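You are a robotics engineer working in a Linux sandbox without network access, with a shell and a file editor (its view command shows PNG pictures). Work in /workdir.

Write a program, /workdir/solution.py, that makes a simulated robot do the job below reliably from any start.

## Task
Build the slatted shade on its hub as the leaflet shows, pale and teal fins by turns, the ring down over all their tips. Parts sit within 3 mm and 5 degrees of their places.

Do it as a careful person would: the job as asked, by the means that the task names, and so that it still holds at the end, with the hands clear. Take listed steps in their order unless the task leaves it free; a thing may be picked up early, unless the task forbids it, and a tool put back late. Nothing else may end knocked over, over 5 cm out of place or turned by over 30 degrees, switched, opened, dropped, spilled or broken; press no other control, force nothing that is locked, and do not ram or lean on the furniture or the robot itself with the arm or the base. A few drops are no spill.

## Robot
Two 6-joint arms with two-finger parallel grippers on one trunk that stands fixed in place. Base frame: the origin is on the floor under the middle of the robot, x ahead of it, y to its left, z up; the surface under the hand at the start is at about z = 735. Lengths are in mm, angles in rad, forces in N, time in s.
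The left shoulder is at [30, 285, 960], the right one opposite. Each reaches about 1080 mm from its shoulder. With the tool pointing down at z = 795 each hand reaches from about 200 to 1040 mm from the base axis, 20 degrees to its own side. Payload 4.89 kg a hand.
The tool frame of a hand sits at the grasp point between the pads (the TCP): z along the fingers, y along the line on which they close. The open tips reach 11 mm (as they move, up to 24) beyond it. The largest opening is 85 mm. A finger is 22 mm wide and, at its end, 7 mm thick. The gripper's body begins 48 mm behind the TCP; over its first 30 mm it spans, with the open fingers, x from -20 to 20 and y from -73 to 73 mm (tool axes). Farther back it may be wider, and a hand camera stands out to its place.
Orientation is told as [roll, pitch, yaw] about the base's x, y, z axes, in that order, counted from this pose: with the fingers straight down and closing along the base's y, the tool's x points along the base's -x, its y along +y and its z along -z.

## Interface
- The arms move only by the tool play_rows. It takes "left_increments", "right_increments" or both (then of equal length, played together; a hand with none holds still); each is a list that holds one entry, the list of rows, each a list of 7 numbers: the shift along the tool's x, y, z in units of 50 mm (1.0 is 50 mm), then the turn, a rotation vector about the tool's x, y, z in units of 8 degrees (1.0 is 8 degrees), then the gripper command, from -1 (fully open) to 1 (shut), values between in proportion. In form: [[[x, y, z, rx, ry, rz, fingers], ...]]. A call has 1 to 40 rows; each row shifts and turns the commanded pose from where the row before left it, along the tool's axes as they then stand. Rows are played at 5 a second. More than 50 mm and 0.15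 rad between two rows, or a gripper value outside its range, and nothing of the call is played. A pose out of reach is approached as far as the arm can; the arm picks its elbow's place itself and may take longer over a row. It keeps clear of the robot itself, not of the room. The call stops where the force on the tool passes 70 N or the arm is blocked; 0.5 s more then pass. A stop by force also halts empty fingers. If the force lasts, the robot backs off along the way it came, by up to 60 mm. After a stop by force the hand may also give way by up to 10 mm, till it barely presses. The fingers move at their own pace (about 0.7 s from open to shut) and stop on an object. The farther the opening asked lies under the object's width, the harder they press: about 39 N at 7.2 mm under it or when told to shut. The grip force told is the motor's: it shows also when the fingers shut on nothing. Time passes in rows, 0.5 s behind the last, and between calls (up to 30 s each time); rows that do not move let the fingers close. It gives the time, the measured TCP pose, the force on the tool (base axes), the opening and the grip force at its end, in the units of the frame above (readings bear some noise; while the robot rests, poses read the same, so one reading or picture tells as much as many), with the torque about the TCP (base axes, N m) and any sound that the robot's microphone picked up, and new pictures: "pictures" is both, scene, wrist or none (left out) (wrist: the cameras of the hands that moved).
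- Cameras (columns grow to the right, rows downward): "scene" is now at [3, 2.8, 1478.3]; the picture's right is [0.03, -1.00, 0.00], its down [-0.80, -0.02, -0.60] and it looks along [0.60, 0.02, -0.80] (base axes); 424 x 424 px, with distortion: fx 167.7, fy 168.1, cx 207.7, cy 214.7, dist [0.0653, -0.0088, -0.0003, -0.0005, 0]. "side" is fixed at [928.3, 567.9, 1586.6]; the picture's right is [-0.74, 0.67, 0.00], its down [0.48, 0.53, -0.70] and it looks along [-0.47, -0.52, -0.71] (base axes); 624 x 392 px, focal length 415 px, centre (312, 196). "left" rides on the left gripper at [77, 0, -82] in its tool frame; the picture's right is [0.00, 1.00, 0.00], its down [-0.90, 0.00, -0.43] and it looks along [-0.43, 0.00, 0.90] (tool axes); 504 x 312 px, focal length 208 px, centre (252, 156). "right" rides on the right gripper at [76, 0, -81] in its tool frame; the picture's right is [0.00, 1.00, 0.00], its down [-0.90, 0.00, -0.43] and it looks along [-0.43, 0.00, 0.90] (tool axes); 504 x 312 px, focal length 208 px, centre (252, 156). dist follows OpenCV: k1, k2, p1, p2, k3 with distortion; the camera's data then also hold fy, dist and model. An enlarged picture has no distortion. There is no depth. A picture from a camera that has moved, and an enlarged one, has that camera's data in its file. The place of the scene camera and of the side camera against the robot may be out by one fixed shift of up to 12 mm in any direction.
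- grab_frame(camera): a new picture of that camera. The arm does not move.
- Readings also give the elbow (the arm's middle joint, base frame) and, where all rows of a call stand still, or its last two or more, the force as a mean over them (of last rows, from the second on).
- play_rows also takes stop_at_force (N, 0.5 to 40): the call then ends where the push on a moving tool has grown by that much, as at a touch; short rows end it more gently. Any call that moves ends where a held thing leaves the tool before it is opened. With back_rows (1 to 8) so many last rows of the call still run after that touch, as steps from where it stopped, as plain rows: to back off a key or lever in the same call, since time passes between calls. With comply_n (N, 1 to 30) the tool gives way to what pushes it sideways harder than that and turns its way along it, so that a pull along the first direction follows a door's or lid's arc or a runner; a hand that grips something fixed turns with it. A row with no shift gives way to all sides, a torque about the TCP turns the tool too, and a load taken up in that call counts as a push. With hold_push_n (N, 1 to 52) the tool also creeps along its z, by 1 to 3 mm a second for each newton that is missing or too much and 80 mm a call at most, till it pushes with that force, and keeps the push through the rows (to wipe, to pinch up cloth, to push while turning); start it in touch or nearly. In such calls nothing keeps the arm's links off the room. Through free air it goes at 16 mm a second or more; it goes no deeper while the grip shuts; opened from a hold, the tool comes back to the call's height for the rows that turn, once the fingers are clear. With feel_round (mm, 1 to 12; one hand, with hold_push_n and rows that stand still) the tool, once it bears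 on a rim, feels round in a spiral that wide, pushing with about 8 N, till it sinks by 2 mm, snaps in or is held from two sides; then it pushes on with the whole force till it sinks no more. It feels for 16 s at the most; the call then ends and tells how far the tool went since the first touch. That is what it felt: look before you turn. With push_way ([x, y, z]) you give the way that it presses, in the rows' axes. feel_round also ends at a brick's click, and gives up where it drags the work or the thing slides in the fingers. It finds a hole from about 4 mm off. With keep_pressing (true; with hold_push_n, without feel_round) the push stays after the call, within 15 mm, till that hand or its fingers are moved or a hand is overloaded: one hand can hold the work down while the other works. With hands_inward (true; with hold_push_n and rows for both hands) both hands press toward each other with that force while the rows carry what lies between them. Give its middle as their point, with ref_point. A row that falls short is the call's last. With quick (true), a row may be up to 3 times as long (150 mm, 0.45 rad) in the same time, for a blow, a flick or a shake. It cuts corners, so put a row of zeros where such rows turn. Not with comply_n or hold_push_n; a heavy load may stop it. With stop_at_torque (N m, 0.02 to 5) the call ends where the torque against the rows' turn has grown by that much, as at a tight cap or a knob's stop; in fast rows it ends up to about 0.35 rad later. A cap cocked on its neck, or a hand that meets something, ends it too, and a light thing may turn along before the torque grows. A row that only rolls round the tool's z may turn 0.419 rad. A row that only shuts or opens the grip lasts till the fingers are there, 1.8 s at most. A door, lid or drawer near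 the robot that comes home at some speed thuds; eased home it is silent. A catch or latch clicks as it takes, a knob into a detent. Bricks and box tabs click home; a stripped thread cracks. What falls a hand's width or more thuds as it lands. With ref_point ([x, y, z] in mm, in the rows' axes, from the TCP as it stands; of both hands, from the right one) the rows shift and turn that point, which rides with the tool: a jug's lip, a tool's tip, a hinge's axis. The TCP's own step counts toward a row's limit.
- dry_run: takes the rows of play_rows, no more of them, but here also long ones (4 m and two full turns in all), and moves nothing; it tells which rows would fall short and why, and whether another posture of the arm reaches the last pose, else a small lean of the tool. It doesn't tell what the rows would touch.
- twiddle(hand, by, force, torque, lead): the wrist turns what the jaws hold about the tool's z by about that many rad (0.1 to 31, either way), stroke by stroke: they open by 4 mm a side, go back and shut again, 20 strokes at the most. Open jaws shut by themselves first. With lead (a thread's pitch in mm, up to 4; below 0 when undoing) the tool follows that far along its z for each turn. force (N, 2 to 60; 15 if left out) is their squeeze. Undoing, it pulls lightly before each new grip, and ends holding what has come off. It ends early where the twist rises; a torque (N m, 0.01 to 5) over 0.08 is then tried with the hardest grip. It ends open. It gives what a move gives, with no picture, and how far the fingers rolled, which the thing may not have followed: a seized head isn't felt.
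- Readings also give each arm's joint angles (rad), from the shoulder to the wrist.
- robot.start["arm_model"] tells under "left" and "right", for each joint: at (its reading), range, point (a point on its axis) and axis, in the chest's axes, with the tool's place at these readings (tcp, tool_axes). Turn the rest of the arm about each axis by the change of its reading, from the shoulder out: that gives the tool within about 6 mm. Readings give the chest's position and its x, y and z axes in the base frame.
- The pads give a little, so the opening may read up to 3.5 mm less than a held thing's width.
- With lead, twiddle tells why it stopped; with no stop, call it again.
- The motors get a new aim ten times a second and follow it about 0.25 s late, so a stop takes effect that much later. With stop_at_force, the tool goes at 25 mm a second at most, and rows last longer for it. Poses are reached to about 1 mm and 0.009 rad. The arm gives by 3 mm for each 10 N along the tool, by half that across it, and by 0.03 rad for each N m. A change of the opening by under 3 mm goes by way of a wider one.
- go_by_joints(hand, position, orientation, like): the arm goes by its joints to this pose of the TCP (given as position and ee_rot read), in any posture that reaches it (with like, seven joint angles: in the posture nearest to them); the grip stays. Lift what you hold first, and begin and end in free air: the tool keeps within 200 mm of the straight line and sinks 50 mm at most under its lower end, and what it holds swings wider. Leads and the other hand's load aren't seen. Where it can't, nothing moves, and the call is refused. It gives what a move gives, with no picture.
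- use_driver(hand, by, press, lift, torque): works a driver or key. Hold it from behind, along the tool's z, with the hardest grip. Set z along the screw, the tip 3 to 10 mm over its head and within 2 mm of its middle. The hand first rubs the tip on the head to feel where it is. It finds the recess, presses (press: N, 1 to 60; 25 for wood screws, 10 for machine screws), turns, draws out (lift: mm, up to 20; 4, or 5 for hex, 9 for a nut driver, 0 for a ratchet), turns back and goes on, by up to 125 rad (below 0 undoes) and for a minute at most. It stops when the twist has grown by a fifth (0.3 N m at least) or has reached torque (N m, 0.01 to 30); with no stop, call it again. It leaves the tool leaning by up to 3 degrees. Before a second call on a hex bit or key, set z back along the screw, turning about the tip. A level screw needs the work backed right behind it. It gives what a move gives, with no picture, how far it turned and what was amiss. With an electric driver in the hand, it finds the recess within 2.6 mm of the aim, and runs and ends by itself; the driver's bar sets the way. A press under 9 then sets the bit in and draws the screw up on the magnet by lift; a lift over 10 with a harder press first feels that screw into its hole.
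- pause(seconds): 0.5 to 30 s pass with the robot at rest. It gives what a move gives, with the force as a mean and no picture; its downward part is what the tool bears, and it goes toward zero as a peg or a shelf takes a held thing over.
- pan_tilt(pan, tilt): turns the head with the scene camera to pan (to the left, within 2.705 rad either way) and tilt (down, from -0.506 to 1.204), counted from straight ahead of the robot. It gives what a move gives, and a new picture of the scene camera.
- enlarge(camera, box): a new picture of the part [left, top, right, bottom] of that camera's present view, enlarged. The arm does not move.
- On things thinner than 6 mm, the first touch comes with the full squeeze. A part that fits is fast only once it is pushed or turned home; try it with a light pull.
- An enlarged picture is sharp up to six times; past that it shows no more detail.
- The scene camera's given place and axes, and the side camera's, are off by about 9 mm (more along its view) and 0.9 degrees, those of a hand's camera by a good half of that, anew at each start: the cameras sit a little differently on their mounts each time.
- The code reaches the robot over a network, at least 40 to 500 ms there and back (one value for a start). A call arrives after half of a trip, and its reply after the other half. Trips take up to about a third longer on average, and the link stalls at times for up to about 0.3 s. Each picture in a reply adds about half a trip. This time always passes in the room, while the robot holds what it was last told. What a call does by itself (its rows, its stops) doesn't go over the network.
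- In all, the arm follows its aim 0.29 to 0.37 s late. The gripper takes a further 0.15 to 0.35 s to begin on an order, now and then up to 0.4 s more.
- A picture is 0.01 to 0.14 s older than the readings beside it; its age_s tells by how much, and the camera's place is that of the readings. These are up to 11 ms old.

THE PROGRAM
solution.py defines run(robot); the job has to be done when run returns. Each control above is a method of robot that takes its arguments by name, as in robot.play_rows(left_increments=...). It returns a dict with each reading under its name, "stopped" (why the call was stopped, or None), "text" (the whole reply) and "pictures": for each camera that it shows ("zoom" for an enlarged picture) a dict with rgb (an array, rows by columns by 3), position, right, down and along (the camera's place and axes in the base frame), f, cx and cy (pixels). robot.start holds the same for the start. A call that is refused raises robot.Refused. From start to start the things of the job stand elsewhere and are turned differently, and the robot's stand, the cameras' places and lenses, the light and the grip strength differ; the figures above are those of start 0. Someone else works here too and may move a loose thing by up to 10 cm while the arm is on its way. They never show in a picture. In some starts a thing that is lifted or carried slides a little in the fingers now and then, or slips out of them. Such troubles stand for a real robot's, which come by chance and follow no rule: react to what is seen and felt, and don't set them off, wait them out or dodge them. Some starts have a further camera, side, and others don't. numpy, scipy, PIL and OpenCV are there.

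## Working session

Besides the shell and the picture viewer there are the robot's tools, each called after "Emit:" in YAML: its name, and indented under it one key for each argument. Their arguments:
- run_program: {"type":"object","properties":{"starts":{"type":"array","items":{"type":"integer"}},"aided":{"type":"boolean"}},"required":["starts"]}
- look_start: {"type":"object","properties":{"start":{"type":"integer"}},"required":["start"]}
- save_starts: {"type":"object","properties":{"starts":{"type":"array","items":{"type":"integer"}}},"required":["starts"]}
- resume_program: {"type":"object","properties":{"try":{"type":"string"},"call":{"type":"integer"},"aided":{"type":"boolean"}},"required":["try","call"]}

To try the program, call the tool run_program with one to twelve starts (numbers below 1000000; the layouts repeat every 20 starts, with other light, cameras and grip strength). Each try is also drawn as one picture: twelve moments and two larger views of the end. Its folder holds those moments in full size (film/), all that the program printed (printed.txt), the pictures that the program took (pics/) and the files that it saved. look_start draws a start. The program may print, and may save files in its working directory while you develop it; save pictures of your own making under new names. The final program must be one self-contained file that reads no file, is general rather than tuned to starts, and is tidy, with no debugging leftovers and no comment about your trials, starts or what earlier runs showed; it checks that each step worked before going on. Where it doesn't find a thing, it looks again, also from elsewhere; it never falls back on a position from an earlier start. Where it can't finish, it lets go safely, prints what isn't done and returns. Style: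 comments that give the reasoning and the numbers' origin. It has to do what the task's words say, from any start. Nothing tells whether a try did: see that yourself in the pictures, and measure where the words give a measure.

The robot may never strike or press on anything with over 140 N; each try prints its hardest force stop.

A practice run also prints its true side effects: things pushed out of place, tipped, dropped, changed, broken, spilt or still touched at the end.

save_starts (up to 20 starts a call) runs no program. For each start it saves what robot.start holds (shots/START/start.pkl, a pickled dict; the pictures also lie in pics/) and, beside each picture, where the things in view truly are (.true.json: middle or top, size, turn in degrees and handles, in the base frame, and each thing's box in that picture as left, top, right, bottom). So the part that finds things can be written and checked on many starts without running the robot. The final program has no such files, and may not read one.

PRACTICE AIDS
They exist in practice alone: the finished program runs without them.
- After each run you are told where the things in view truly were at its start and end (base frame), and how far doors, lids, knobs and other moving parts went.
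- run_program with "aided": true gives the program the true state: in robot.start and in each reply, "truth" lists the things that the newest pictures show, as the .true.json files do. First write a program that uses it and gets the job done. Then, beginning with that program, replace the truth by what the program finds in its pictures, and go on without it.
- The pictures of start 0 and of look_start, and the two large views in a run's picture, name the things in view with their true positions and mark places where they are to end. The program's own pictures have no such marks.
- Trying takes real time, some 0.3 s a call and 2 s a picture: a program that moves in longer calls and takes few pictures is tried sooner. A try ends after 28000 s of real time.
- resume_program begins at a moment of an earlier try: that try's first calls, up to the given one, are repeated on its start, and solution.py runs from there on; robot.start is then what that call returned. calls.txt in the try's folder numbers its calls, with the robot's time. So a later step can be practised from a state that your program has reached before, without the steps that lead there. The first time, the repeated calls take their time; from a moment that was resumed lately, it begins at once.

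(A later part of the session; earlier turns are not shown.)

```bash
cd /workdir; cat src/50_job.py dev/rec.py dev/common.py
```

```text
# ---------------------------------------------------------------- the job

SURE = 0.55         # share of an outline on edges that confirms a fit; chance gives about 0.25
CARRY = 1060.0      # TCP height at which a held fin's foot clears the standing fins by 40 mm
# Distance, yaw, pitch, roll and offset aside: turns tell the camera's place from the hub's, leans
# and distances tell its angle from its place, and offsets tell its twist from the hub's.
CALIBRATION_STANCES = ((320, 0, 25, 0, 0), (300, 0, 15, 0, 110), (290, 80, 5, 0, 0), (240, 80, 25, 0, 0),
                       (300, 0, -12, 0, 0), (300, 0, 15, 0, -110), (290, -80, 5, 0, 0), (380, -80, 15, 0, 0))
PINCHED = (10, 0, 10, 0, 0.2, 0)
UPRIGHT = turn(roll=90)     # a plane whose x and y are the base's x and z

# Where the tool takes each part, in the part's frame.
# A fin: the pads (22 x 38) lie almost wholly on its neck, straight over the foot tab.
FIN_GRIP = shift(4, 0, 110) @ DOWN
LINER_GRIP = shift(0, 0, LINER_HIGH - 8) @ DOWN
# The ring is wider than the hand: one finger goes into its hole, and the tips end 5 mm under it.
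RING_BAND = RING_RADIUS - RING_HOLE
RING_GRIP = turn(yaw=22.5) @ shift(0, RING_HOLE + RING_BAND / 2, tip_reach(RING_BAND) - RING_THICK - 5) @ DOWN


def other(hand):
    return HANDS[1 - HANDS.index(hand)]


def hand_for(pose):
    return "left" if pose[1, 3] > 0 else "right"


def in_rack(index):
    return shift(y=(index - 1.5) * RACK_PITCH)


def in_hub(slot):
    return turn(yaw=45 * slot) @ shift(x=HUB_SLOT[0])


class Job:
    def __init__(self, robot):
        self.body = Body(robot)
        self.table = TABLE
        self.hub = self.liner = self.ring = None
        self.liner_on = False
        self.racks = {}                             # hand: pose of its rack
        self.stock = {hand: {} for hand in HANDS}   # hand: {place in the rack: colour}
        self.built = {}                             # slot of the hub: colour

    # ------------------------------------------------------------ what stands where

    def rack_fins(self):
        return [self.racks[hand] @ in_rack(i) for hand in self.racks for i in self.stock[hand]]

    def hiders(self, but_rack=None, but_liner=False):
        """The pieces of the tall things, except those that are being looked for."""
        fins = [self.hub @ in_hub(slot) for slot in self.built]
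        fins += [self.racks[hand] @ in_rack(i) for hand in self.racks if hand != but_rack
                 for i in self.stock[hand]]
        pieces = [piece for pose in fins for piece in placed(STANDING_FIN, pose)]
        liner = self.hub if self.liner_on else self.liner
        return pieces + ([] if liner is None or but_liner else placed(LINER, liner))

    def park(self, *hands):
        """High at its own side, a hand is out of the head's sight lines and the other hand's way."""
        for hand in hands:
            goal = tool_at((500, 340 * SIDE[hand], 1180))
            if max(gap(self.body.aim[hand], goal)) > 3:
                self.body.travel(hand, goal, CARRY)

    def view_from(self, hand, target, distance, radius, *stance):
        goal = self.body.watching(hand, target, distance, *stance)
        self.body.travel(hand, goal, 960)
        return self.body.look(hand, target, radius)

    def guesses(self, shape, starts, sides, freedom, hiders):
        """Rough places of a shape anywhere on these sides of the table (0: its middle).

        The head looks first; if those places prove wrong, a hand looks from high up.
        """
        for yaw in (None, 0, 60):
            found = []
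            for side in sides:
                self.park(*HANDS)
                middle = np.array([640, 270 * side, self.table])
                hand = "left" if side > 0 else "right"
                if yaw is None:
                    view = self.body.look("scene", middle + (0, 0, 40), 320)
                else:
                    view = self.view_from(hand, middle, 560, 400, yaw * SIDE[hand], 15)
                there = [shift(*middle) @ start for start in starts]
                found += [fit(shape, [view], pose, freedom, hiders=hiders)
                          for pose in search(shape, [view], there, (300, 280), 3.5, hiders, 5)]
            self.park(*HANDS)
            log('guesses',type(shape).__name__,[(p[:3,3].round(),round(yaw_of(p)),round(s,2)) for p,s in sorted(found, key=lambda entry: -entry[1])[:4]])
            for pose, _ in sorted(found, key=lambda entry: -entry[1])[:2]:
                yield pose

    # ------------------------------------------------------------ hub and calibration

    def calibrate(self, hand, hub):
        """Finds the hand camera's true place on the gripper, and the hub; None if the views disagree.

        Only the true place makes the hub stand still as the hand turns and leans over it.
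        """
        body, shape, matches = self.body, Hub(), []
        body.fix[hand] = np.eye(4)
        values = np.zeros(10)       # the camera's six, then the hub's shift and turn

        def unpack(v):
            return twist(v[:6]), shift(*v[6:9]) @ hub @ turn(yaw=v[9])

        def errors(v):
            fix, pose = unpack(v)
            pixels = np.concatenate([m.errors(pose, m.view.given @ fix) for m in matches]) / 0.5
            expected = (6, 6, 10, 0.01, 0.01, 0.01, 50, 50, 2, 20)      # the errors as told
            return np.r_[np.sign(pixels) * np.sqrt(np.log1p(pixels ** 2)), v / expected]

        for distance, *stance in CALIBRATION_STANCES:
            pose = unpack(values)[1]
            view = self.view_from(hand, pose[:3, 3], distance, 95 if matches else 130, *stance)
            hiders = self.hiders()
            starts = turned(pose, [0] if matches else np.arange(-20, 25, 5))
            seen, share = find(shape, [view], starts, (30, 30) if matches else (60, 60), 2, FREE, hiders)
            if share < SURE:
                log('cal fail',hand,seen[:3,3],share)
                return None
            matches.append(Match(view, shape, seen, view.nearest(hiders), 1.5))
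            if len(matches) == 1:
                hub = shift(*seen[:2, 3], self.table + HUB_THICK) @ turn(yaw=yaw_of(seen))
            values = least_squares(errors, values, x_scale="jac").x
            body.fix[hand] = unpack(values)[0]
        fix, pose = unpack(values)
        log(np.array([np.median(np.abs(m.errors(pose, m.view.given @ fix))) * m.mm for m in matches]))
        worst = max(np.median(np.abs(m.errors(pose, m.view.given @ fix))) * m.mm for m in matches)
        log('calibrated',hand,values[:3],np.degrees(values[3:6]),pose[:3,3],yaw_of(pose),'worst',worst)
        return pose if worst < 0.5 else None        # a hub that was moved between views shows here

    def find_hub(self):
        starts = turned(shift(z=HUB_THICK), np.arange(0, 45, 5))
        for hand in HANDS:
            known = [] if self.hub is None else [self.hub]
            for guess in itertools.chain(known, self.guesses(Hub(), starts, [0], FLAT, [])):
                hub = self.calibrate(hand, guess)
                if hub is not None:
                    break
            else:
                raise Trouble("the hub was not found")
            self.hub, self.table = hub, hub[2, 3] - HUB_THICK
            self.park(hand)
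        # The head camera's given place is off too; its guesses improve once it agrees on the hub.
        view = self.body.look("scene", self.hub[:3, 3], 160)
        seen, share = find(Hub(), [view], [self.hub], (50, 50), 2, FLAT)
        if share > SURE:
            self.body.fix["scene"] = inv(view.given) @ shift(*(self.hub - seen)[:3, 3]) @ view.pose

    def bare_hub(self):
        return Hub([slot for slot in range(8) if slot not in self.built])

    def built_shade(self):
        return Group([(self.bare_hub(), np.eye(4))] + [(STANDING_FIN, in_hub(slot)) for slot in self.built]
                     + [(LINER, np.eye(4))] * self.liner_on)

    def check_hub(self, hand):
        """Measures the hub anew from where the hand hovers; False if it has left its place."""
        view = self.body.look(hand, self.hub[:3, 3], 100)
        pose, share = fit(self.bare_hub(), [view], self.hub, FLAT, hiders=self.hiders())
        log('hub',hand,pose[:3,3],round(yaw_of(pose),2),round(share,2))
        if share > 0.75:        # its slots and rim are crisp: a true fit scores near 1
            self.hub = pose
            return True
        for rise in (0, 100, 200):
            self.body.move(hand, shift(z=rise) @ self.body.aim[hand])
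            view = self.body.look(hand, self.hub[:3, 3], 260)
            starts = turned(self.hub, np.arange(0, 360, 5) if self.built else np.arange(-20, 25, 5))
            pose, share = find(self.built_shade(), [view], starts, (130, 130), 3, FLAT, count=3)
            log('HUB MOVED',pose[:3,3],round(yaw_of(pose),2),round(share,2))
            if share > SURE:
                self.hub = pose
                return False
        raise Trouble("the hub is no longer to be found")

    # ------------------------------------------------------------ racks

    def rack_shape(self, hand):
        return Group([(STANDING_FIN, in_rack(i)) for i in self.stock[hand] or range(4)])

    def look_at_rack(self, hand, guess, span):
        """A slanting view from the near outer corner shows each fin's face. Gives pose and view."""
        middle = carry(guess, (10, 0, 60))
        view = self.view_from(hand, middle, 340, 140 + span[1] / 2, yaw_of(guess) + 40 * SIDE[hand], 0)
        pose, share = find(self.rack_shape(hand), [view], turned(guess, (-4, -2, 0, 2, 4)), span, 1.5, FLAT,
                           self.hiders(but_rack=hand), count=3)
        log('rack',hand,pose[:3,3],round(yaw_of(pose),2),round(share,2))
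        return (pose, view) if share > SURE else (None, None)

    def find_rack(self, hand):
        starts = turned(shift(z=RACK_TOP), np.arange(-24, 25, 4))
        for guess in self.guesses(self.rack_shape(hand), starts, [SIDE[hand]], FLAT, self.hiders(but_rack=hand)):
            pose, view = self.look_at_rack(hand, guess, (25, 25 + RACK_PITCH))   # the guess may be one fin out
            if pose is not None:
                break
        else:
            raise Trouble(f"the {hand} rack of fins was not found")
        if hand not in self.racks:
            # Under any light, teal has less red than blue and pale wood more.
            neck = [(np.mean(fin_sides(s)), 0, s * FIN_HIGH) for s in np.linspace(0.6, 0.95, 12)]
            for i in range(4):
                red, _, blue = np.median(view.colour(view.project(carry(pose @ in_rack(i), neck))[None])[0], axis=0)
                self.stock[hand][i] = "teal" if red < 0.85 * blue else "pale"
                log('colour',hand,i,red,blue)
        self.racks[hand] = pose

    # ------------------------------------------------------------ holding and setting down

    def holds(self, hand, width):
        return abs(self.body.opening(hand) - width) < 3.5 and self.body.reply[hand + "_gripper_force"] > 10

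    def take(self, hand, grip, width):
        """From above the grip pose: goes down to it gently, shuts and lifts. True if it holds."""
        body = self.body
        start = body.aim[hand]
        body.settle(hand, shift(*(grip - body.tool(hand))[:3, 3] * (0, 0, -1)) @ grip)
        if body.play(hand, grip, step=5, stop_at_force=5):
            log('TAKE touched',(body.tool(hand)-grip)[:3,3])
            body.move(hand, start, step=15)
            return False
        body.settle(hand, grip, within=0.6)
        opening = body.asked[hand]
        body.fingers(hand, max(width - 9, 0))       # 7.2 under the width gives the full 39 N
        log('gripped',body.opening(hand),body.reply[hand+'_gripper_force'],body.force(hand))
        if not self.holds(hand, width):
            log('TAKE empty')
            body.fingers(hand, opening)
            body.move(hand, start, step=15)
            return False
        body.move(hand, shift(z=25) @ body.aim[hand], step=8)
        return True

    def inspect(self, hand, shape, held):
        """The other hand looks at the held part from the side. Gives the part's pose in the tool.

        The pads fix the part across the grip, so only its shift and turn between them are open.
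        """
        body, watcher = self.body, other(hand)
        station = tool_at((self.hub[0, 3] + 20, self.hub[1, 3] + 170 * SIDE[hand], CARRY))
        body.travel(hand, station, CARRY)
        middle = carry(station, (0, 0, 50))
        for yaw, pitch in ((90, -50), (65, -35)):
            view = self.view_from(watcher, middle, 320, 95, yaw * SIDE[hand], pitch)
            tool = body.tool(hand)
            starts = [tool @ turn(pitch=pitch) @ held for pitch in np.arange(-12, 13, 3)]
            pose, share = find(shape, [view], starts, (12, 12), 1.0, PINCHED, plane=UPRIGHT, count=1)
            d=untwist(inv(tool@held)@pose)
            log('inspect',hand,d[:3],np.degrees(d[3:]),round(share,2),'w',body.opening(hand))
            if share > SURE:
                break
        p2, s2 = fit(shape, [view,body.look(hand, middle, 70)], pose, FREE, (2,1.5))
        d2=untwist(inv(tool@held)@p2);log('   both',d2[:3],np.degrees(d2[3:]),round(s2,2))
        body.move(watcher, shift(0, -260 * SIDE[hand], 40) @ body.aim[watcher])
        if share < SURE:
            raise Trouble("the held part was not recognised")
        return inv(tool) @ pose

    def lower(self, hand, held, place, lead, point, force):
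        """Lowers the held part onto its place, which it meets `lead` above it with `point`.

        Where it lands on the rim instead, it is lifted and tried a millimetre aside.
        True once it bears at its full depth.
        """
        body = self.body
        goal = place @ inv(held)
        over = shift(z=lead + 3) @ goal
        body.move(hand, shift(z=25) @ over)
        if body.play(hand, over, step=5, stop_at_force=4):
            log('LOWER early',(body.tool(hand)-goal)[:3,3])
            body.move(hand, shift(z=25) @ over, step=10)
            return False
        for nudge in ((0, 0), (0, 0), (0, 1), (0, -1), (1, 0), (-1, 0)):
            body.settle(hand, shift(*place[:3, :2] @ nudge) @ over, carry(held, point))
            e0=carry(body.tool(hand)@held,point)-carry(place,point)
            start = body.aim[hand]
            bore = body.play(hand, shift(z=goal[2, 3] - 6 - body.tool(hand)[2, 3]) @ start,
                             step=2.5, rest=2, stop_at_force=force)
            short = (body.tool(hand) - goal)[2, 3]
            log('  over',e0,'down',carry(body.tool(hand)@held,point)-carry(place,point),round(gap(body.tool(hand),goal)[1],2),'F',body.force(hand),body.reply[hand+'_ft_torque'])
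            if abs(short) < 2.5 and (bore or body.force(hand)[2] > 3):
                return True
            log('LOWER miss')
            body.move(hand, start, step=5)
        body.move(hand, shift(z=25) @ over, step=10)
        return False

    def release(self, hand, opening):
        self.body.fingers(hand, opening)
        self.body.move(hand, shift(z=50) @ self.body.aim[hand], step=15)

    def hover(self, hand, place, held, rise):
        """Carries the held part to over its place on the hub, and makes sure of the hub from there."""
        for _ in range(4):
            self.body.travel(hand, shift(z=rise) @ self.hub @ place() @ inv(held), CARRY - 25)
            if self.check_hub(hand):
                return self.hub @ place()
        raise Trouble("the hub does not stay in its place")

    # ------------------------------------------------------------ liner

    def find_liner(self):
        leans = [np.eye(4)] + [turn(pitch=11, yaw=yaw) for yaw in range(0, 360, 45)]
        starts = [shift(z=BOARD_THICK / 2) @ lean for lean in leans]
        self.liner = None
        for guess in self.guesses(LINER, starts, [1, -1], ROUND, self.hiders()):
            hand, middle = hand_for(guess), carry(guess, (0, 0, LINER_HIGH / 2))
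            views = [self.view_from(hand, middle, 310, 110, yaw * SIDE[hand], 0) for yaw in (-75, 0)]
            pose, share = find(LINER, views, [shift(*guess[:2, 3], self.table) @ s for s in starts], (40, 40), 2,
                               ROUND, self.hiders())
            log('liner',carry(pose,(0,0,52.5)),tilt_of(pose),share)
            if share > SURE:
                self.liner = pose
                return hand
        raise Trouble("the liner was not found")

    def take_liner(self):
        body = self.body
        hand = self.find_liner()
        lean = twist(np.r_[0, 0, 0, np.cross((0, 0, 1), self.liner[:3, 2])])
        fins = np.vstack([piece for pose in self.rack_fins() for piece in placed(STANDING_FIN, pose)])

        def room(grip):
            local = carry(inv(grip), fins)
            near = [np.linalg.norm(np.maximum(np.abs(local - middle) - half, 0), axis=1).min() for middle, half in (
                ((0, 0, -50), (22, 75, 65)), ((70, 0, -95), (40, 35, 35)))]
            return min(*near, 25)
        grips = [shift(*self.liner[:3, 3]) @ lean @ turn(yaw=yaw) @ LINER_GRIP
                 for yaw in sorted(range(-120, 121, 15), key=abs)]
        grip = max(grips, key=room)
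        log('liner grip',body.angles(hand,grip),room(grip))
        body.fingers(hand, OPEN)
        body.travel(hand, grip @ shift(z=-45), 960)
        view = body.look(hand, carry(self.liner, (0, 0, 70)), 70)
        pose, share = fit(LINER, [view], self.liner, (10, 10, 0, 0.02, 0.02, 0), hiders=self.hiders(but_liner=True))
        log('liner last look',gap(pose,self.liner),share)
        return hand if share > 0.45 and gap(pose, self.liner)[0] < 4 and self.take(hand, grip, 2 * LINER_RADIUS) else None

    def put_liner(self):
        for _ in range(4):
            hand = self.take_liner()
            if hand:
                break
        else:
            raise Trouble("the liner could not be taken")
        self.liner, held = None, inv(LINER_GRIP)
        for _ in range(4):
            held = self.inspect(hand, LINER, held)
            place = self.hover(hand, lambda: turn(yaw=-yaw_of(self.hub)), held, 170)
            if self.lower(hand, held, place, LAMP_HIGH, (0, 0, 0), 6):
                break
        else:
            raise Trouble("the liner would not go over the lamp")
        self.release(hand, OPEN)
        self.liner_on = True
        self.park(hand)

    # ------------------------------------------------------------ fins

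    def take_fin(self, hand, index):
        body = self.body
        body.asked[hand] = OPEN
        pose, view = self.look_at_rack(hand, self.racks[hand], (6, 6))
        if pose is None:
            log('RACK MOVED')
            self.find_rack(hand)
            return False
        self.racks[hand] = pose
        fin = pose @ in_rack(index)
        body.asked[hand] = 26
        body.travel(hand, shift(z=65) @ fin @ FIN_GRIP, 960)
        view = body.look(hand, carry(fin, (0, 0, 80)), 75)
        seen, share = fit(STANDING_FIN, [view], fin, (1, 10, 0, 0, 0, 0.01), (4, 2, 1.5))
        log('fin last look',untwist(inv(fin)@seen)[:3],round(share,2))
        return share > 0.45 and gap(seen, fin)[0] < 3 and self.take(hand, seen @ FIN_GRIP, FIN_THICK)

    def put_fin(self, hand, index, slot):
        body = self.body
        for _ in range(4):
            if self.take_fin(hand, index):
                break
        else:
            raise Trouble("a fin could not be taken")
        colour, held = self.stock[hand].pop(index), inv(FIN_GRIP)
        for _ in range(4):
            held = self.inspect(hand, FREE_FIN, held)
            place = self.hover(hand, lambda: in_hub(slot), held, 170)
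            if self.lower(hand, held, place, FIN_TAB, (0, 0, -FIN_TAB), 9):
                break
        else:
            raise Trouble("a fin would not go into its slot")
        self.release(hand, 22)
        body.asked[hand] = OPEN
        body.move(hand, shift(z=50) @ body.aim[hand] @ turn(yaw=30 * np.sign(body.angles(hand, body.aim[hand])[2])))
        view = body.look(hand, carry(place, (0, 0, 70)), 85)
        seen, share = fit(STANDING_FIN, [view], place, (2, 2, 10, 0.1, 0.1, 0.02), hiders=self.hiders())
        d=untwist(inv(place)@seen); log('fin stands',d[:3],np.degrees(d[3:]),round(share,2))
        self.built[slot] = colour

    def put_fins(self, colour, slots):
        for hand in HANDS:
            for index in [i for i, c in self.stock[hand].items() if c == colour]:
                free = [slot for slot in slots if slot not in self.built]
                slot = min(free, key=lambda s: SIDE[hand] * wrap(yaw_of(self.hub) + 45 * s))
                log('== fin',hand,index,colour,slot,wrap(yaw_of(self.hub) + 45 * slot),'call',REC.n)
                self.put_fin(hand, index, slot)
            self.park(hand)

    # ------------------------------------------------------------ ring

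    def take_ring(self):
        body = self.body
        starts = turned(shift(z=RING_REST), np.arange(0, 45, 5))
        for guess in self.guesses(RING, starts, [-1, 1], FLAT, self.hiders()):
            hand = hand_for(guess)
            body.asked[hand] = OPEN
            view = self.view_from(hand, guess[:3, 3], 260, 110, 0, 20)
            ring, share = find(RING, [view], turned(guess, np.arange(-20, 25, 5)), (35, 35), 1.5, FLAT)
            log('ring',ring[:3,3],yaw_of(ring),share)
            if share > SURE:
                break
        else:
            raise Trouble("the ring was not found")
        ring = shift(*ring[:3, 3]) @ turn(yaw=wrap(yaw_of(ring) + 22.5, 45) - 22.5)
        body.asked[hand] = RING_BAND + 16
        body.travel(hand, shift(z=45) @ ring @ RING_GRIP, 960)
        seen, share = fit(RING, [body.look(hand, ring[:3, 3], 75)], ring, FLAT)
        log('ring last look',gap(seen,ring),share)
        return hand if share > SURE and gap(seen, ring)[0] < 4 and self.take(hand, seen @ RING_GRIP, RING_BAND + 1.5) else None

    def put_ring(self):
        log('== ring call',REC.n)
        body = self.body
        for _ in range(4):
            hand = self.take_ring()
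            if hand:
                break
        else:
            raise Trouble("the ring could not be taken")
        held = inv(RING_GRIP)
        for _ in range(4):
            body.travel(hand, tool_at((self.hub[0, 3] + 20, self.hub[1, 3] + 280 * SIDE[hand], 1000)), 1000)
            body.asked[other(hand)] = OPEN
            view = self.view_from(other(hand), carry(self.hub, (0, 0, 70)), 300, 110, 0, 22)
            pose, share = fit(self.built_shade(), [view], self.hub, FLAT)
            log('crown',pose[:3,3],yaw_of(pose),share)
            self.hub = pose
            self.park(other(hand))
            place = shift(*self.hub[:3, 3]) @ shift(z=FIN_HIGH + RING_THICK) @ turn(yaw=wrap(yaw_of(self.hub) + 22.5, 45) - 22.5)
            body.travel(hand, shift(z=45) @ place @ inv(held), 980)
            tool = body.tool(hand)
            view = body.look(hand, (tool @ held)[:3, 3], 75)
            pose, share = fit(RING, [view], tool @ held, FREE)
            d=untwist(inv(tool@held)@pose); log('ring in hand',d[:3],np.degrees(d[3:]),share)
            held = inv(tool) @ pose
            if self.lower(hand, held, place, FIN_TAB, (0, 0, 0), 12):
                break
        else:
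            raise Trouble("the ring would not go over the tips")
        self.release(hand, RING_BAND + 14)
        body.asked[hand] = OPEN
        for yaw in (0, 70):
            view = self.view_from(hand, place[:3, 3], 220, 80, yaw, 0)
            pose, share = fit(RING, [view], place, FREE)
            d=untwist(inv(place)@pose); log('ring on',d[:3],np.degrees(d[3:]),share)
        self.park(hand)

    def build(self):
        self.park(*HANDS)
        self.body.face_table()
        self.find_hub()
        for hand in HANDS:
            self.find_rack(hand)
        log('== liner call',REC.n)
        self.put_liner()
        self.put_fins("pale", (0, 2, 4, 6))
        self.put_fins("teal", (1, 3, 5, 7))
        self.put_ring()


def run(robot):
    Job(robot).build()


# ---- dev harness: records all replies
import pickle as _pk, time as _tm, traceback as _tb
_run=run
_LOG=open('log.txt','w')
def log(*a): _LOG.write(' '.join(str(x) for x in a)+'\n'); _LOG.flush()
np.set_printoptions(suppress=True,precision=2,linewidth=200)
class _Rec:
    def __init__(s,r):
        s._r=r; s.start=r.start; s.Refused=r.Refused; s._f=open('rec.pkl','wb'); _pk.dump(r.start,s._f); s.n=0
    def __getattr__(s,name):
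        def call(**k):
            out=getattr(s._r,name)(**k); s.n+=1; _pk.dump((name,k,out),s._f); s._f.flush()
            if out.get('stopped'): log('   [%d] stopped: %s'%(s.n,out['stopped']))
            for l in out['text'].split('\n'):
                if 'sound' in l or 'heard' in l: log('   [%d] %s'%(s.n,l))
            return out
        return call
def run(robot):
    global REC
    REC=_Rec(robot); t=_tm.time()
    try: _run(REC)
    except Exception: log(_tb.format_exc()); print('EXC')
    log('real time',_tm.time()-t,'cpu',_tm.process_time())
import sys,glob,pickle,time
exec(''.join(open(f).read() for f in sorted(glob.glob('/workdir/src/[1-4]*.py'))))
np.set_printoptions(suppress=True,precision=2,linewidth=200)
def recs(d):
    f=open(d+'/rec.pkl','rb'); out=[('start',{},pickle.load(f))]
    while True:
        try: out.append(pickle.load(f))
        except EOFError: return out
def toolof(r,h):
    a=np.degrees(r[h+'_ee_rot']); return tool_at(r[h+'_position'],a[2],a[1],a[0])
```

```bash
cd /workdir; ls runs/009_start1 runs/009_start1/film runs/009_start2; cat runs/009_start1/log.txt | cut -c1-220; cat m.py
```

```text
runs/009_start1:
calls.txt
film
film.png
log.txt
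pics
printed.txt
rec.pkl
solution.py

runs/009_start1/film:
00_0s.png
01_18s.png
02_59s.png
03_92s.png
04_125s.png
05_181s.png
06_230s.png
07_322s.png
08_400s.png
09_497s.png
10_682s.png
11_719s.png

runs/009_start2:
calls.txt
film
film.png
log.txt
pics
printed.txt
rec.pkl
solution.py
guesses Hub [(array([578.,  35., 757.]), 14, 0.95), (array([ 702., -251.,  757.]), 0, 0.27), (array([611.,  92., 757.]), 1, 0.24), (array([878., 135., 757.]), 1, 0.21)]
[0.19 0.15 0.17 0.11 0.16 0.19 0.13 0.12]
calibrated left [-0.96  1.68 -8.51] [-0.16 -0.28  0.21] [579.98  29.85 757.27] 13.880486351545539 worst 0.19122381713188497
[0.13 0.09 0.1  0.09 0.12 0.15 0.12 0.09]
calibrated right [-3.26 -0.12 -2.37] [-0.62 -0.48  0.26] [580.04  29.87 756.79] 13.914007595603065 worst 0.14994960670740123
guesses Group [(array([550., 305., 759.]), 1, 0.75), (array([550., 369., 759.]), 1, 0.62), (array([551., 241., 759.]), 1, 0.58), (array([549., 433., 759.]), 1, 0.49)]
rack left [552.21 304.94 758.79] 0.09 0.83
colour left 0 196.59961 105.23828
colour left 1 52.05664 95.92578
colour left 2 48.845703 111.04297
colour left 3 200.54004 105.046875
guesses Group [(array([ 554., -255.,  759.]), 0, 0.63), (array([ 554., -319.,  759.]), 0, 0.5), (array([ 553., -383.,  759.]), 0, 0.4), (array([ 553., -127.,  759.]), 0, 0.36)]
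rack right [ 552.03 -254.87  758.79] -0.04 0.79
colour right 0 26.54834 72.842285
colour right 1 165.54883 65.31445
colour right 2 174.61719 84.70703
colour right 3 69.762695 133.60889
== liner call 48
guesses Liner [(array([800., 260., 734.]), 0, 0.79), (array([674., 211., 702.]), -90, 0.6), (array([812., 262., 750.]), -135, 0.54), (array([372., 388., 724.]), -135, 0.53)]
liner [806.23 255.69 793.76] 11.931276527875708 0.7908163265306123
liner grip [ 0.07 11.85  0.01] 25
liner last look (np.float64(0.34470036689592287), np.float64(0.08728445623592412)) 0.6736842105263158
gripped 58.3 25.2 [0.6 0.7 0.7]
inspect left [-0.68 -0.   -1.2 ] [0.   0.33 0.  ] 0.68 w 58.3
   both [-0.75 -0.29 -1.23] [-0.38  0.65  0.21] 0.7
hub left [579.96  29.79 756.79] 13.91 0.78
   [84] stopped: stopped in row 8 (left hand): the force on the tool changed by as much as was asked; the commanded pose now lies on the row's line, as far along as the tool got
  over [ 0.54  1.01 12.41] down [1.33 0.71 0.41] 0.49 F [ 0.7 -0.2  0.3] [0.04, -0.04, -0.01]
== fin left 0 pale 4 -166.09186443905253 call 88
rack left [552.2  305.   758.79] 0.06 0.81
fin last look [ 0.18 -0.1   0.  ] 0.71
gripped 6.0 30.8 [ 0.  -0.1  0.9]
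inspect left [-0.32  0.    1.96] [ 0.   -0.11  0.  ] 0.75 w 6.0
   both [-0.2   0.31  1.8 ] [ 0.07 -0.36 -0.55] 0.84
hub left [580.13  29.7  756.79] 13.79 1.0
   [116] stopped: stopped in row 8 (left hand): the force on the tool changed by as much as was asked; the commanded pose now lies on the row's line, as far along as the tool got
  over [-0.55  0.77 15.66] down [-0.23  0.2   0.86] 0.47 F [-0.9  0.4 -0.2] [-0.03, 0.0, 0.01]
fin stands [-0.44 -0.64  3.04] [-0.04 -0.22  0.2 ] 0.78
== fin left 3 pale 6 -76.21029766719596 call 120
rack left [551.96 305.1  758.79] 0.06 0.81
fin last look [-1.05 -0.06  0.  ] 0.73
gripped 6.0 31.1 [-0.1 -0.3 -0.1]
inspect left [ 0.33 -0.01  1.91] [-0.    0.11 -0.  ] 0.86 w 6.0
   both [0.49 0.34 1.72] [ 0.04 -0.1  -0.14] 0.88
hub left [579.84  29.65 756.79] 13.87 1.0
   [142] stopped: stopped in row 11 (left hand): the force on the tool changed by as much as was asked; the commanded pose now lies on the row's line, as far along as the tool got
  over [-0.33 -0.17 17.8 ] down [ 0.51 -0.31  0.71] 0.29 F [0.9 0.6 1.7] [-0.02, -0.05, 0.02]
fin stands [-0.8  -0.27  3.34] [ 0.01 -0.25 -0.1 ] 0.65
== fin right 1 pale 2 103.87493412715475 call 147
rack right [ 551.93 -254.82  758.79] -0.07 0.75
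fin last look [-0.29  0.09  0.  ] 0.71
gripped 5.7 30.8 [-0.1 -0.3  0.3]
inspect right [ 1.7   0.   -2.14] [ 0.   -0.32 -0.  ] 0.89 w 5.7
   both [ 1.67 -0.43 -2.39] [-0.29 -0.3  -0.47] 0.73
hub right [580.08  30.1  756.79] 13.92 1.0
   [179] stopped: stopped in row 9 (right hand): the force on the tool changed by as much as was asked; the commanded pose now lies on the row's line, as far along as the tool got
  over [ 0.24  0.21 15.39] down [0.42 0.28 0.59] 0.3 F [ 0.2 -0.2  1.1] [-0.02, 0.04, -0.01]
fin stands [-2.43  0.7   4.22] [0.01 0.36 0.  ] 0.69
== fin right 2 pale 0 13.917922417928139 call 183
rack right [ 552.43 -255.13  758.79] -0.19 0.83
fin last look [-0.1   0.02  0.  ] 0.73
gripped 5.8 30.8 [0.  0.7 0.1]
inspect right [-0.85  0.    0.54] [0.   0.04 0.  ] 0.89 w 5.8
   both [-0.89 -0.3   0.4 ] [-0.28  0.12 -0.39] 0.76
hub right [580.64  30.45 756.79] 13.84 1.0
   [206] stopped: stopped in row 9 (right hand): the force on the tool changed by as much as was asked; the commanded pose now lies on the row's line, as far along as the tool got
  over [ 0.28  0.27 15.64] down [ 1.2  -0.02  3.23] 0.56 F [1.2 0.4 0.6] [-0.01, -0.16, 0.05]
LOWER miss
   [210] stopped: stopped in row 9 (right hand): the force on the tool changed by as much as was asked; the commanded pose now lies on the row's line, as far along as the tool got
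  over [-0.33  0.38 15.28] down [-0.59  1.44  3.06] 0.19 F [-0.4 -0.7  2.2] [-0.04, 0.0, -0.01]
LOWER miss
   [218] stopped: stopped in row 10 (right hand): the force on the tool changed by as much as was asked; the commanded pose now lies on the row's line, as far along as the tool got
  over [-0.84  1.81 14.97] down [0.18 1.17 3.15] 0.59 F [0.2 0.9 1.4] [0.04, 0.09, -0.01]
LOWER miss
   [223] stopped: stopped in row 9 (right hand): the force on the tool changed by as much as was asked; the commanded pose now lies on the row's line, as far along as the tool got
  over [ 0.07 -0.97 15.46] down [ 0.57 -0.97  3.06] 0.4 F [-0.4  1.2  2.9] [0.11, 0.02, 0.02]
LOWER miss
   [231] stopped: stopped in row 4 (right hand): the force on the tool changed by as much as was asked; the commanded pose now lies on the row's line, as far along as the tool got
  over [ 0.77 -0.1  15.76] down [ 1.39 -0.38 15.76] 0.24 F [-0.5  0.9  1.6] [0.07, 0.0, 0.02]
LOWER miss
   [239] stopped: stopped in row 4 (right hand): the force on the tool changed by as much as was asked; the commanded pose now lies on the row's line, as far along as the tool got
  over [-1.49  0.33 15.87] down [-1.51  0.38 15.88] 0.4 F [-0.6  0.1  0.1] [0.02, 0.01, 0.01]
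LOWER miss
inspect right [-1.8  -0.   -1.72] [0.  1.4 0. ] 0.89 w 5.8
   both [-1.9  -0.06 -1.8 ] [-0.22  1.54 -0.78] 0.73
hub right [579.63  28.64 756.79] 12.91 0.99
   [254] stopped: stopped in row 4 (right hand): the force on the tool changed by as much as was asked; the commanded pose now lies on the row's line, as far along as the tool got
  over [ 0.16 -0.17 16.07] down [ 0.28 -0.75 16.06] 0.86 F [0.4 0.2 0.9] [0.05, -0.05, -0.05]
LOWER miss
   [261] stopped: stopped in row 9 (right hand): the force on the tool changed by as much as was asked; the commanded pose now lies on the row's line, as far along as the tool got
  over [-0.17  0.04 15.45] down [0.66 0.06 3.53] 0.42 F [-1.1  0.3  1.7] [-0.01, 0.07, 0.0]
LOWER miss
   [269] stopped: stopped in row 9 (right hand): the force on the tool changed by as much as was asked; the commanded pose now lies on the row's line, as far along as the tool got
  over [-0.34  1.19 15.48] down [-0.88  0.25  3.27] 0.47 F [1.1 1.3 1.7] [0.08, -0.28, 0.04]
LOWER miss
   [277] stopped: stopped in row 9 (right hand): the force on the tool changed by as much as was asked; the commanded pose now lies on the row's line, as far along as the tool got
  over [ 1.11 -1.24 15.76] down [ 1.41 -1.18  3.46] 0.73 F [-1.5  1.1  2.6] [0.0, 0.11, 0.01]
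LOWER miss
   [285] stopped: stopped in row 9 (right hand): the force on the tool changed by as much as was asked; the commanded pose now lies on the row's line, as far along as the tool got
  over [ 1.5   1.1  15.88] down [ 1.4  -0.3   3.18] 0.49 F [-0.7  0.2  1.6] [-0.03, 0.04, -0.01]
LOWER miss
   [290] stopped: stopped in row 5 (right hand): the force on the tool changed by as much as was asked; the commanded pose now lies on the row's line, as far along as the tool got
  over [-1.04  0.16 15.6 ] down [-0.62 -0.22 15.4 ] 0.33 F [0.8 0.2 0.9] [0.04, -0.01, 0.01]
LOWER miss
inspect right [-3.3  -0.02 -2.61] [-0.    1.99  0.  ] 0.92 w 5.8
   both [-3.35 -0.34 -2.78] [-0.15  2.07 -0.55] 0.77
hub right [577.83  28.26 756.79] 12.84 0.99
   [309] stopped: stopped in row 10 (right hand): the force on the tool changed by as much as was asked; the commanded pose now lies on the row's line, as far along as the tool got
  over [-0.44 -0.12 15.43] down [-0.08  0.22  0.13] 0.34 F [0.4 0.2 1.3] [-0.02, -0.06, 0.01]
fin stands [-1.45  0.83  3.57] [ 0.02 -0.04  0.12] 0.65
== fin left 1 teal 5 -122.1644501014764 call 314
rack left [552.35 305.32 758.79] 0.07 0.85
fin last look [-0.05  0.07  0.  ] 0.84
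gripped 5.7 30.7 [-0.4 -0.1 -0.4]
inspect left [-0.06  0.   -0.58] [-0.    0.21 -0.  ] 1.0 w 5.7
   both [-0.04  0.21 -0.66] [ 0.03  0.2  -0.09] 0.96
hub left [577.9   28.55 756.79] 12.71 0.99
   [341] stopped: stopped in row 11 (left hand): the force on the tool changed by as much as was asked; the commanded pose now lies on the row's line, as far along as the tool got
  over [ 0.06  0.35 17.73] down [ 0.23 -0.55  0.42] 0.19 F [-0.8 -0.1  0.2] [-0.07, 0.06, 0.0]
fin stands [-0.2  -0.07  4.65] [ 0.06 -0.59  0.66] 0.59
== fin left 2 teal 7 -32.287740159817474 call 345
rack left [552.75 305.46 758.79] 0.22 0.83
fin last look [-0.54 -0.24  0.  ] 0.84
gripped 5.8 30.1 [ 1.   0.1 -1.1]
   [357] heard: thud
   [358] stopped: stopped in row 1 (left hand): the held thing left the tool; the commanded pose is now the measured one
Traceback (most recent call last):
  File "solution.py", line 1085, in run
    try: _run(REC)
         ~~~~^^^^^
  File "solution.py", line 1062, in run
    Job(robot).build()
    ~~~~~~~~~~~~~~~~^^
  File "solution.py", line 1057, in build
    self.put_fins("teal", (1, 3, 5, 7))
    ~~~~~~~~~~~~~^^^^^^^^^^^^^^^^^^^^^^
  File "solution.py", line 986, in put_fins
    self.put_fin(hand, index, slot)
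    ~~~~~~~~~~~~^^^^^^^^^^^^^^^^^^^
  File "solution.py", line 966, in put_fin
    held = self.inspect(hand, FREE_FIN, held)
  File "solution.py", line 824, in inspect
    view = self.view_from(watcher, middle, 320, 95, yaw * SIDE[hand], pitch)
  File "solution.py", line 647, in view_from
    self.body.travel(hand, goal, 960)
    ~~~~~~~~~~~~~~~~^^^^^^^^^^^^^^^^^
  File "solution.py", line 530, in travel
    self.move(hand, up, over, goal)
    ~~~~~~~~~^^^^^^^^^^^^^^^^^^^^^^
  File "solution.py", line 519, in move
    raise Trouble(f"the {hand} hand was stopped: {stopped}")
<run_path>.Trouble: the right hand was stopped: stopped in row 1 (left hand): the held thing left the tool; the commanded pose is now the measured one

real time 975.2023692131042 cpu 14.797459231
import sys,cv2,numpy as np
# montage: m.py out cols files...
out=sys.argv[1]; c=int(sys.argv[2]); ims=[cv2.imread(f) for f in sys.argv[3:]]
H=max(i.shape[0] for i in ims); W=max(i.shape[1] for i in ims)
ims=[cv2.copyMakeBorder(i,0,H-i.shape[0],0,W-i.shape[1],0) for i in ims]
while len(ims)%c: ims.append(np.zeros_like(ims[0]))
cv2.imwrite(out,np.vstack([np.hstack(ims[i:i+c]) for i in range(0,len(ims),c)]))
```

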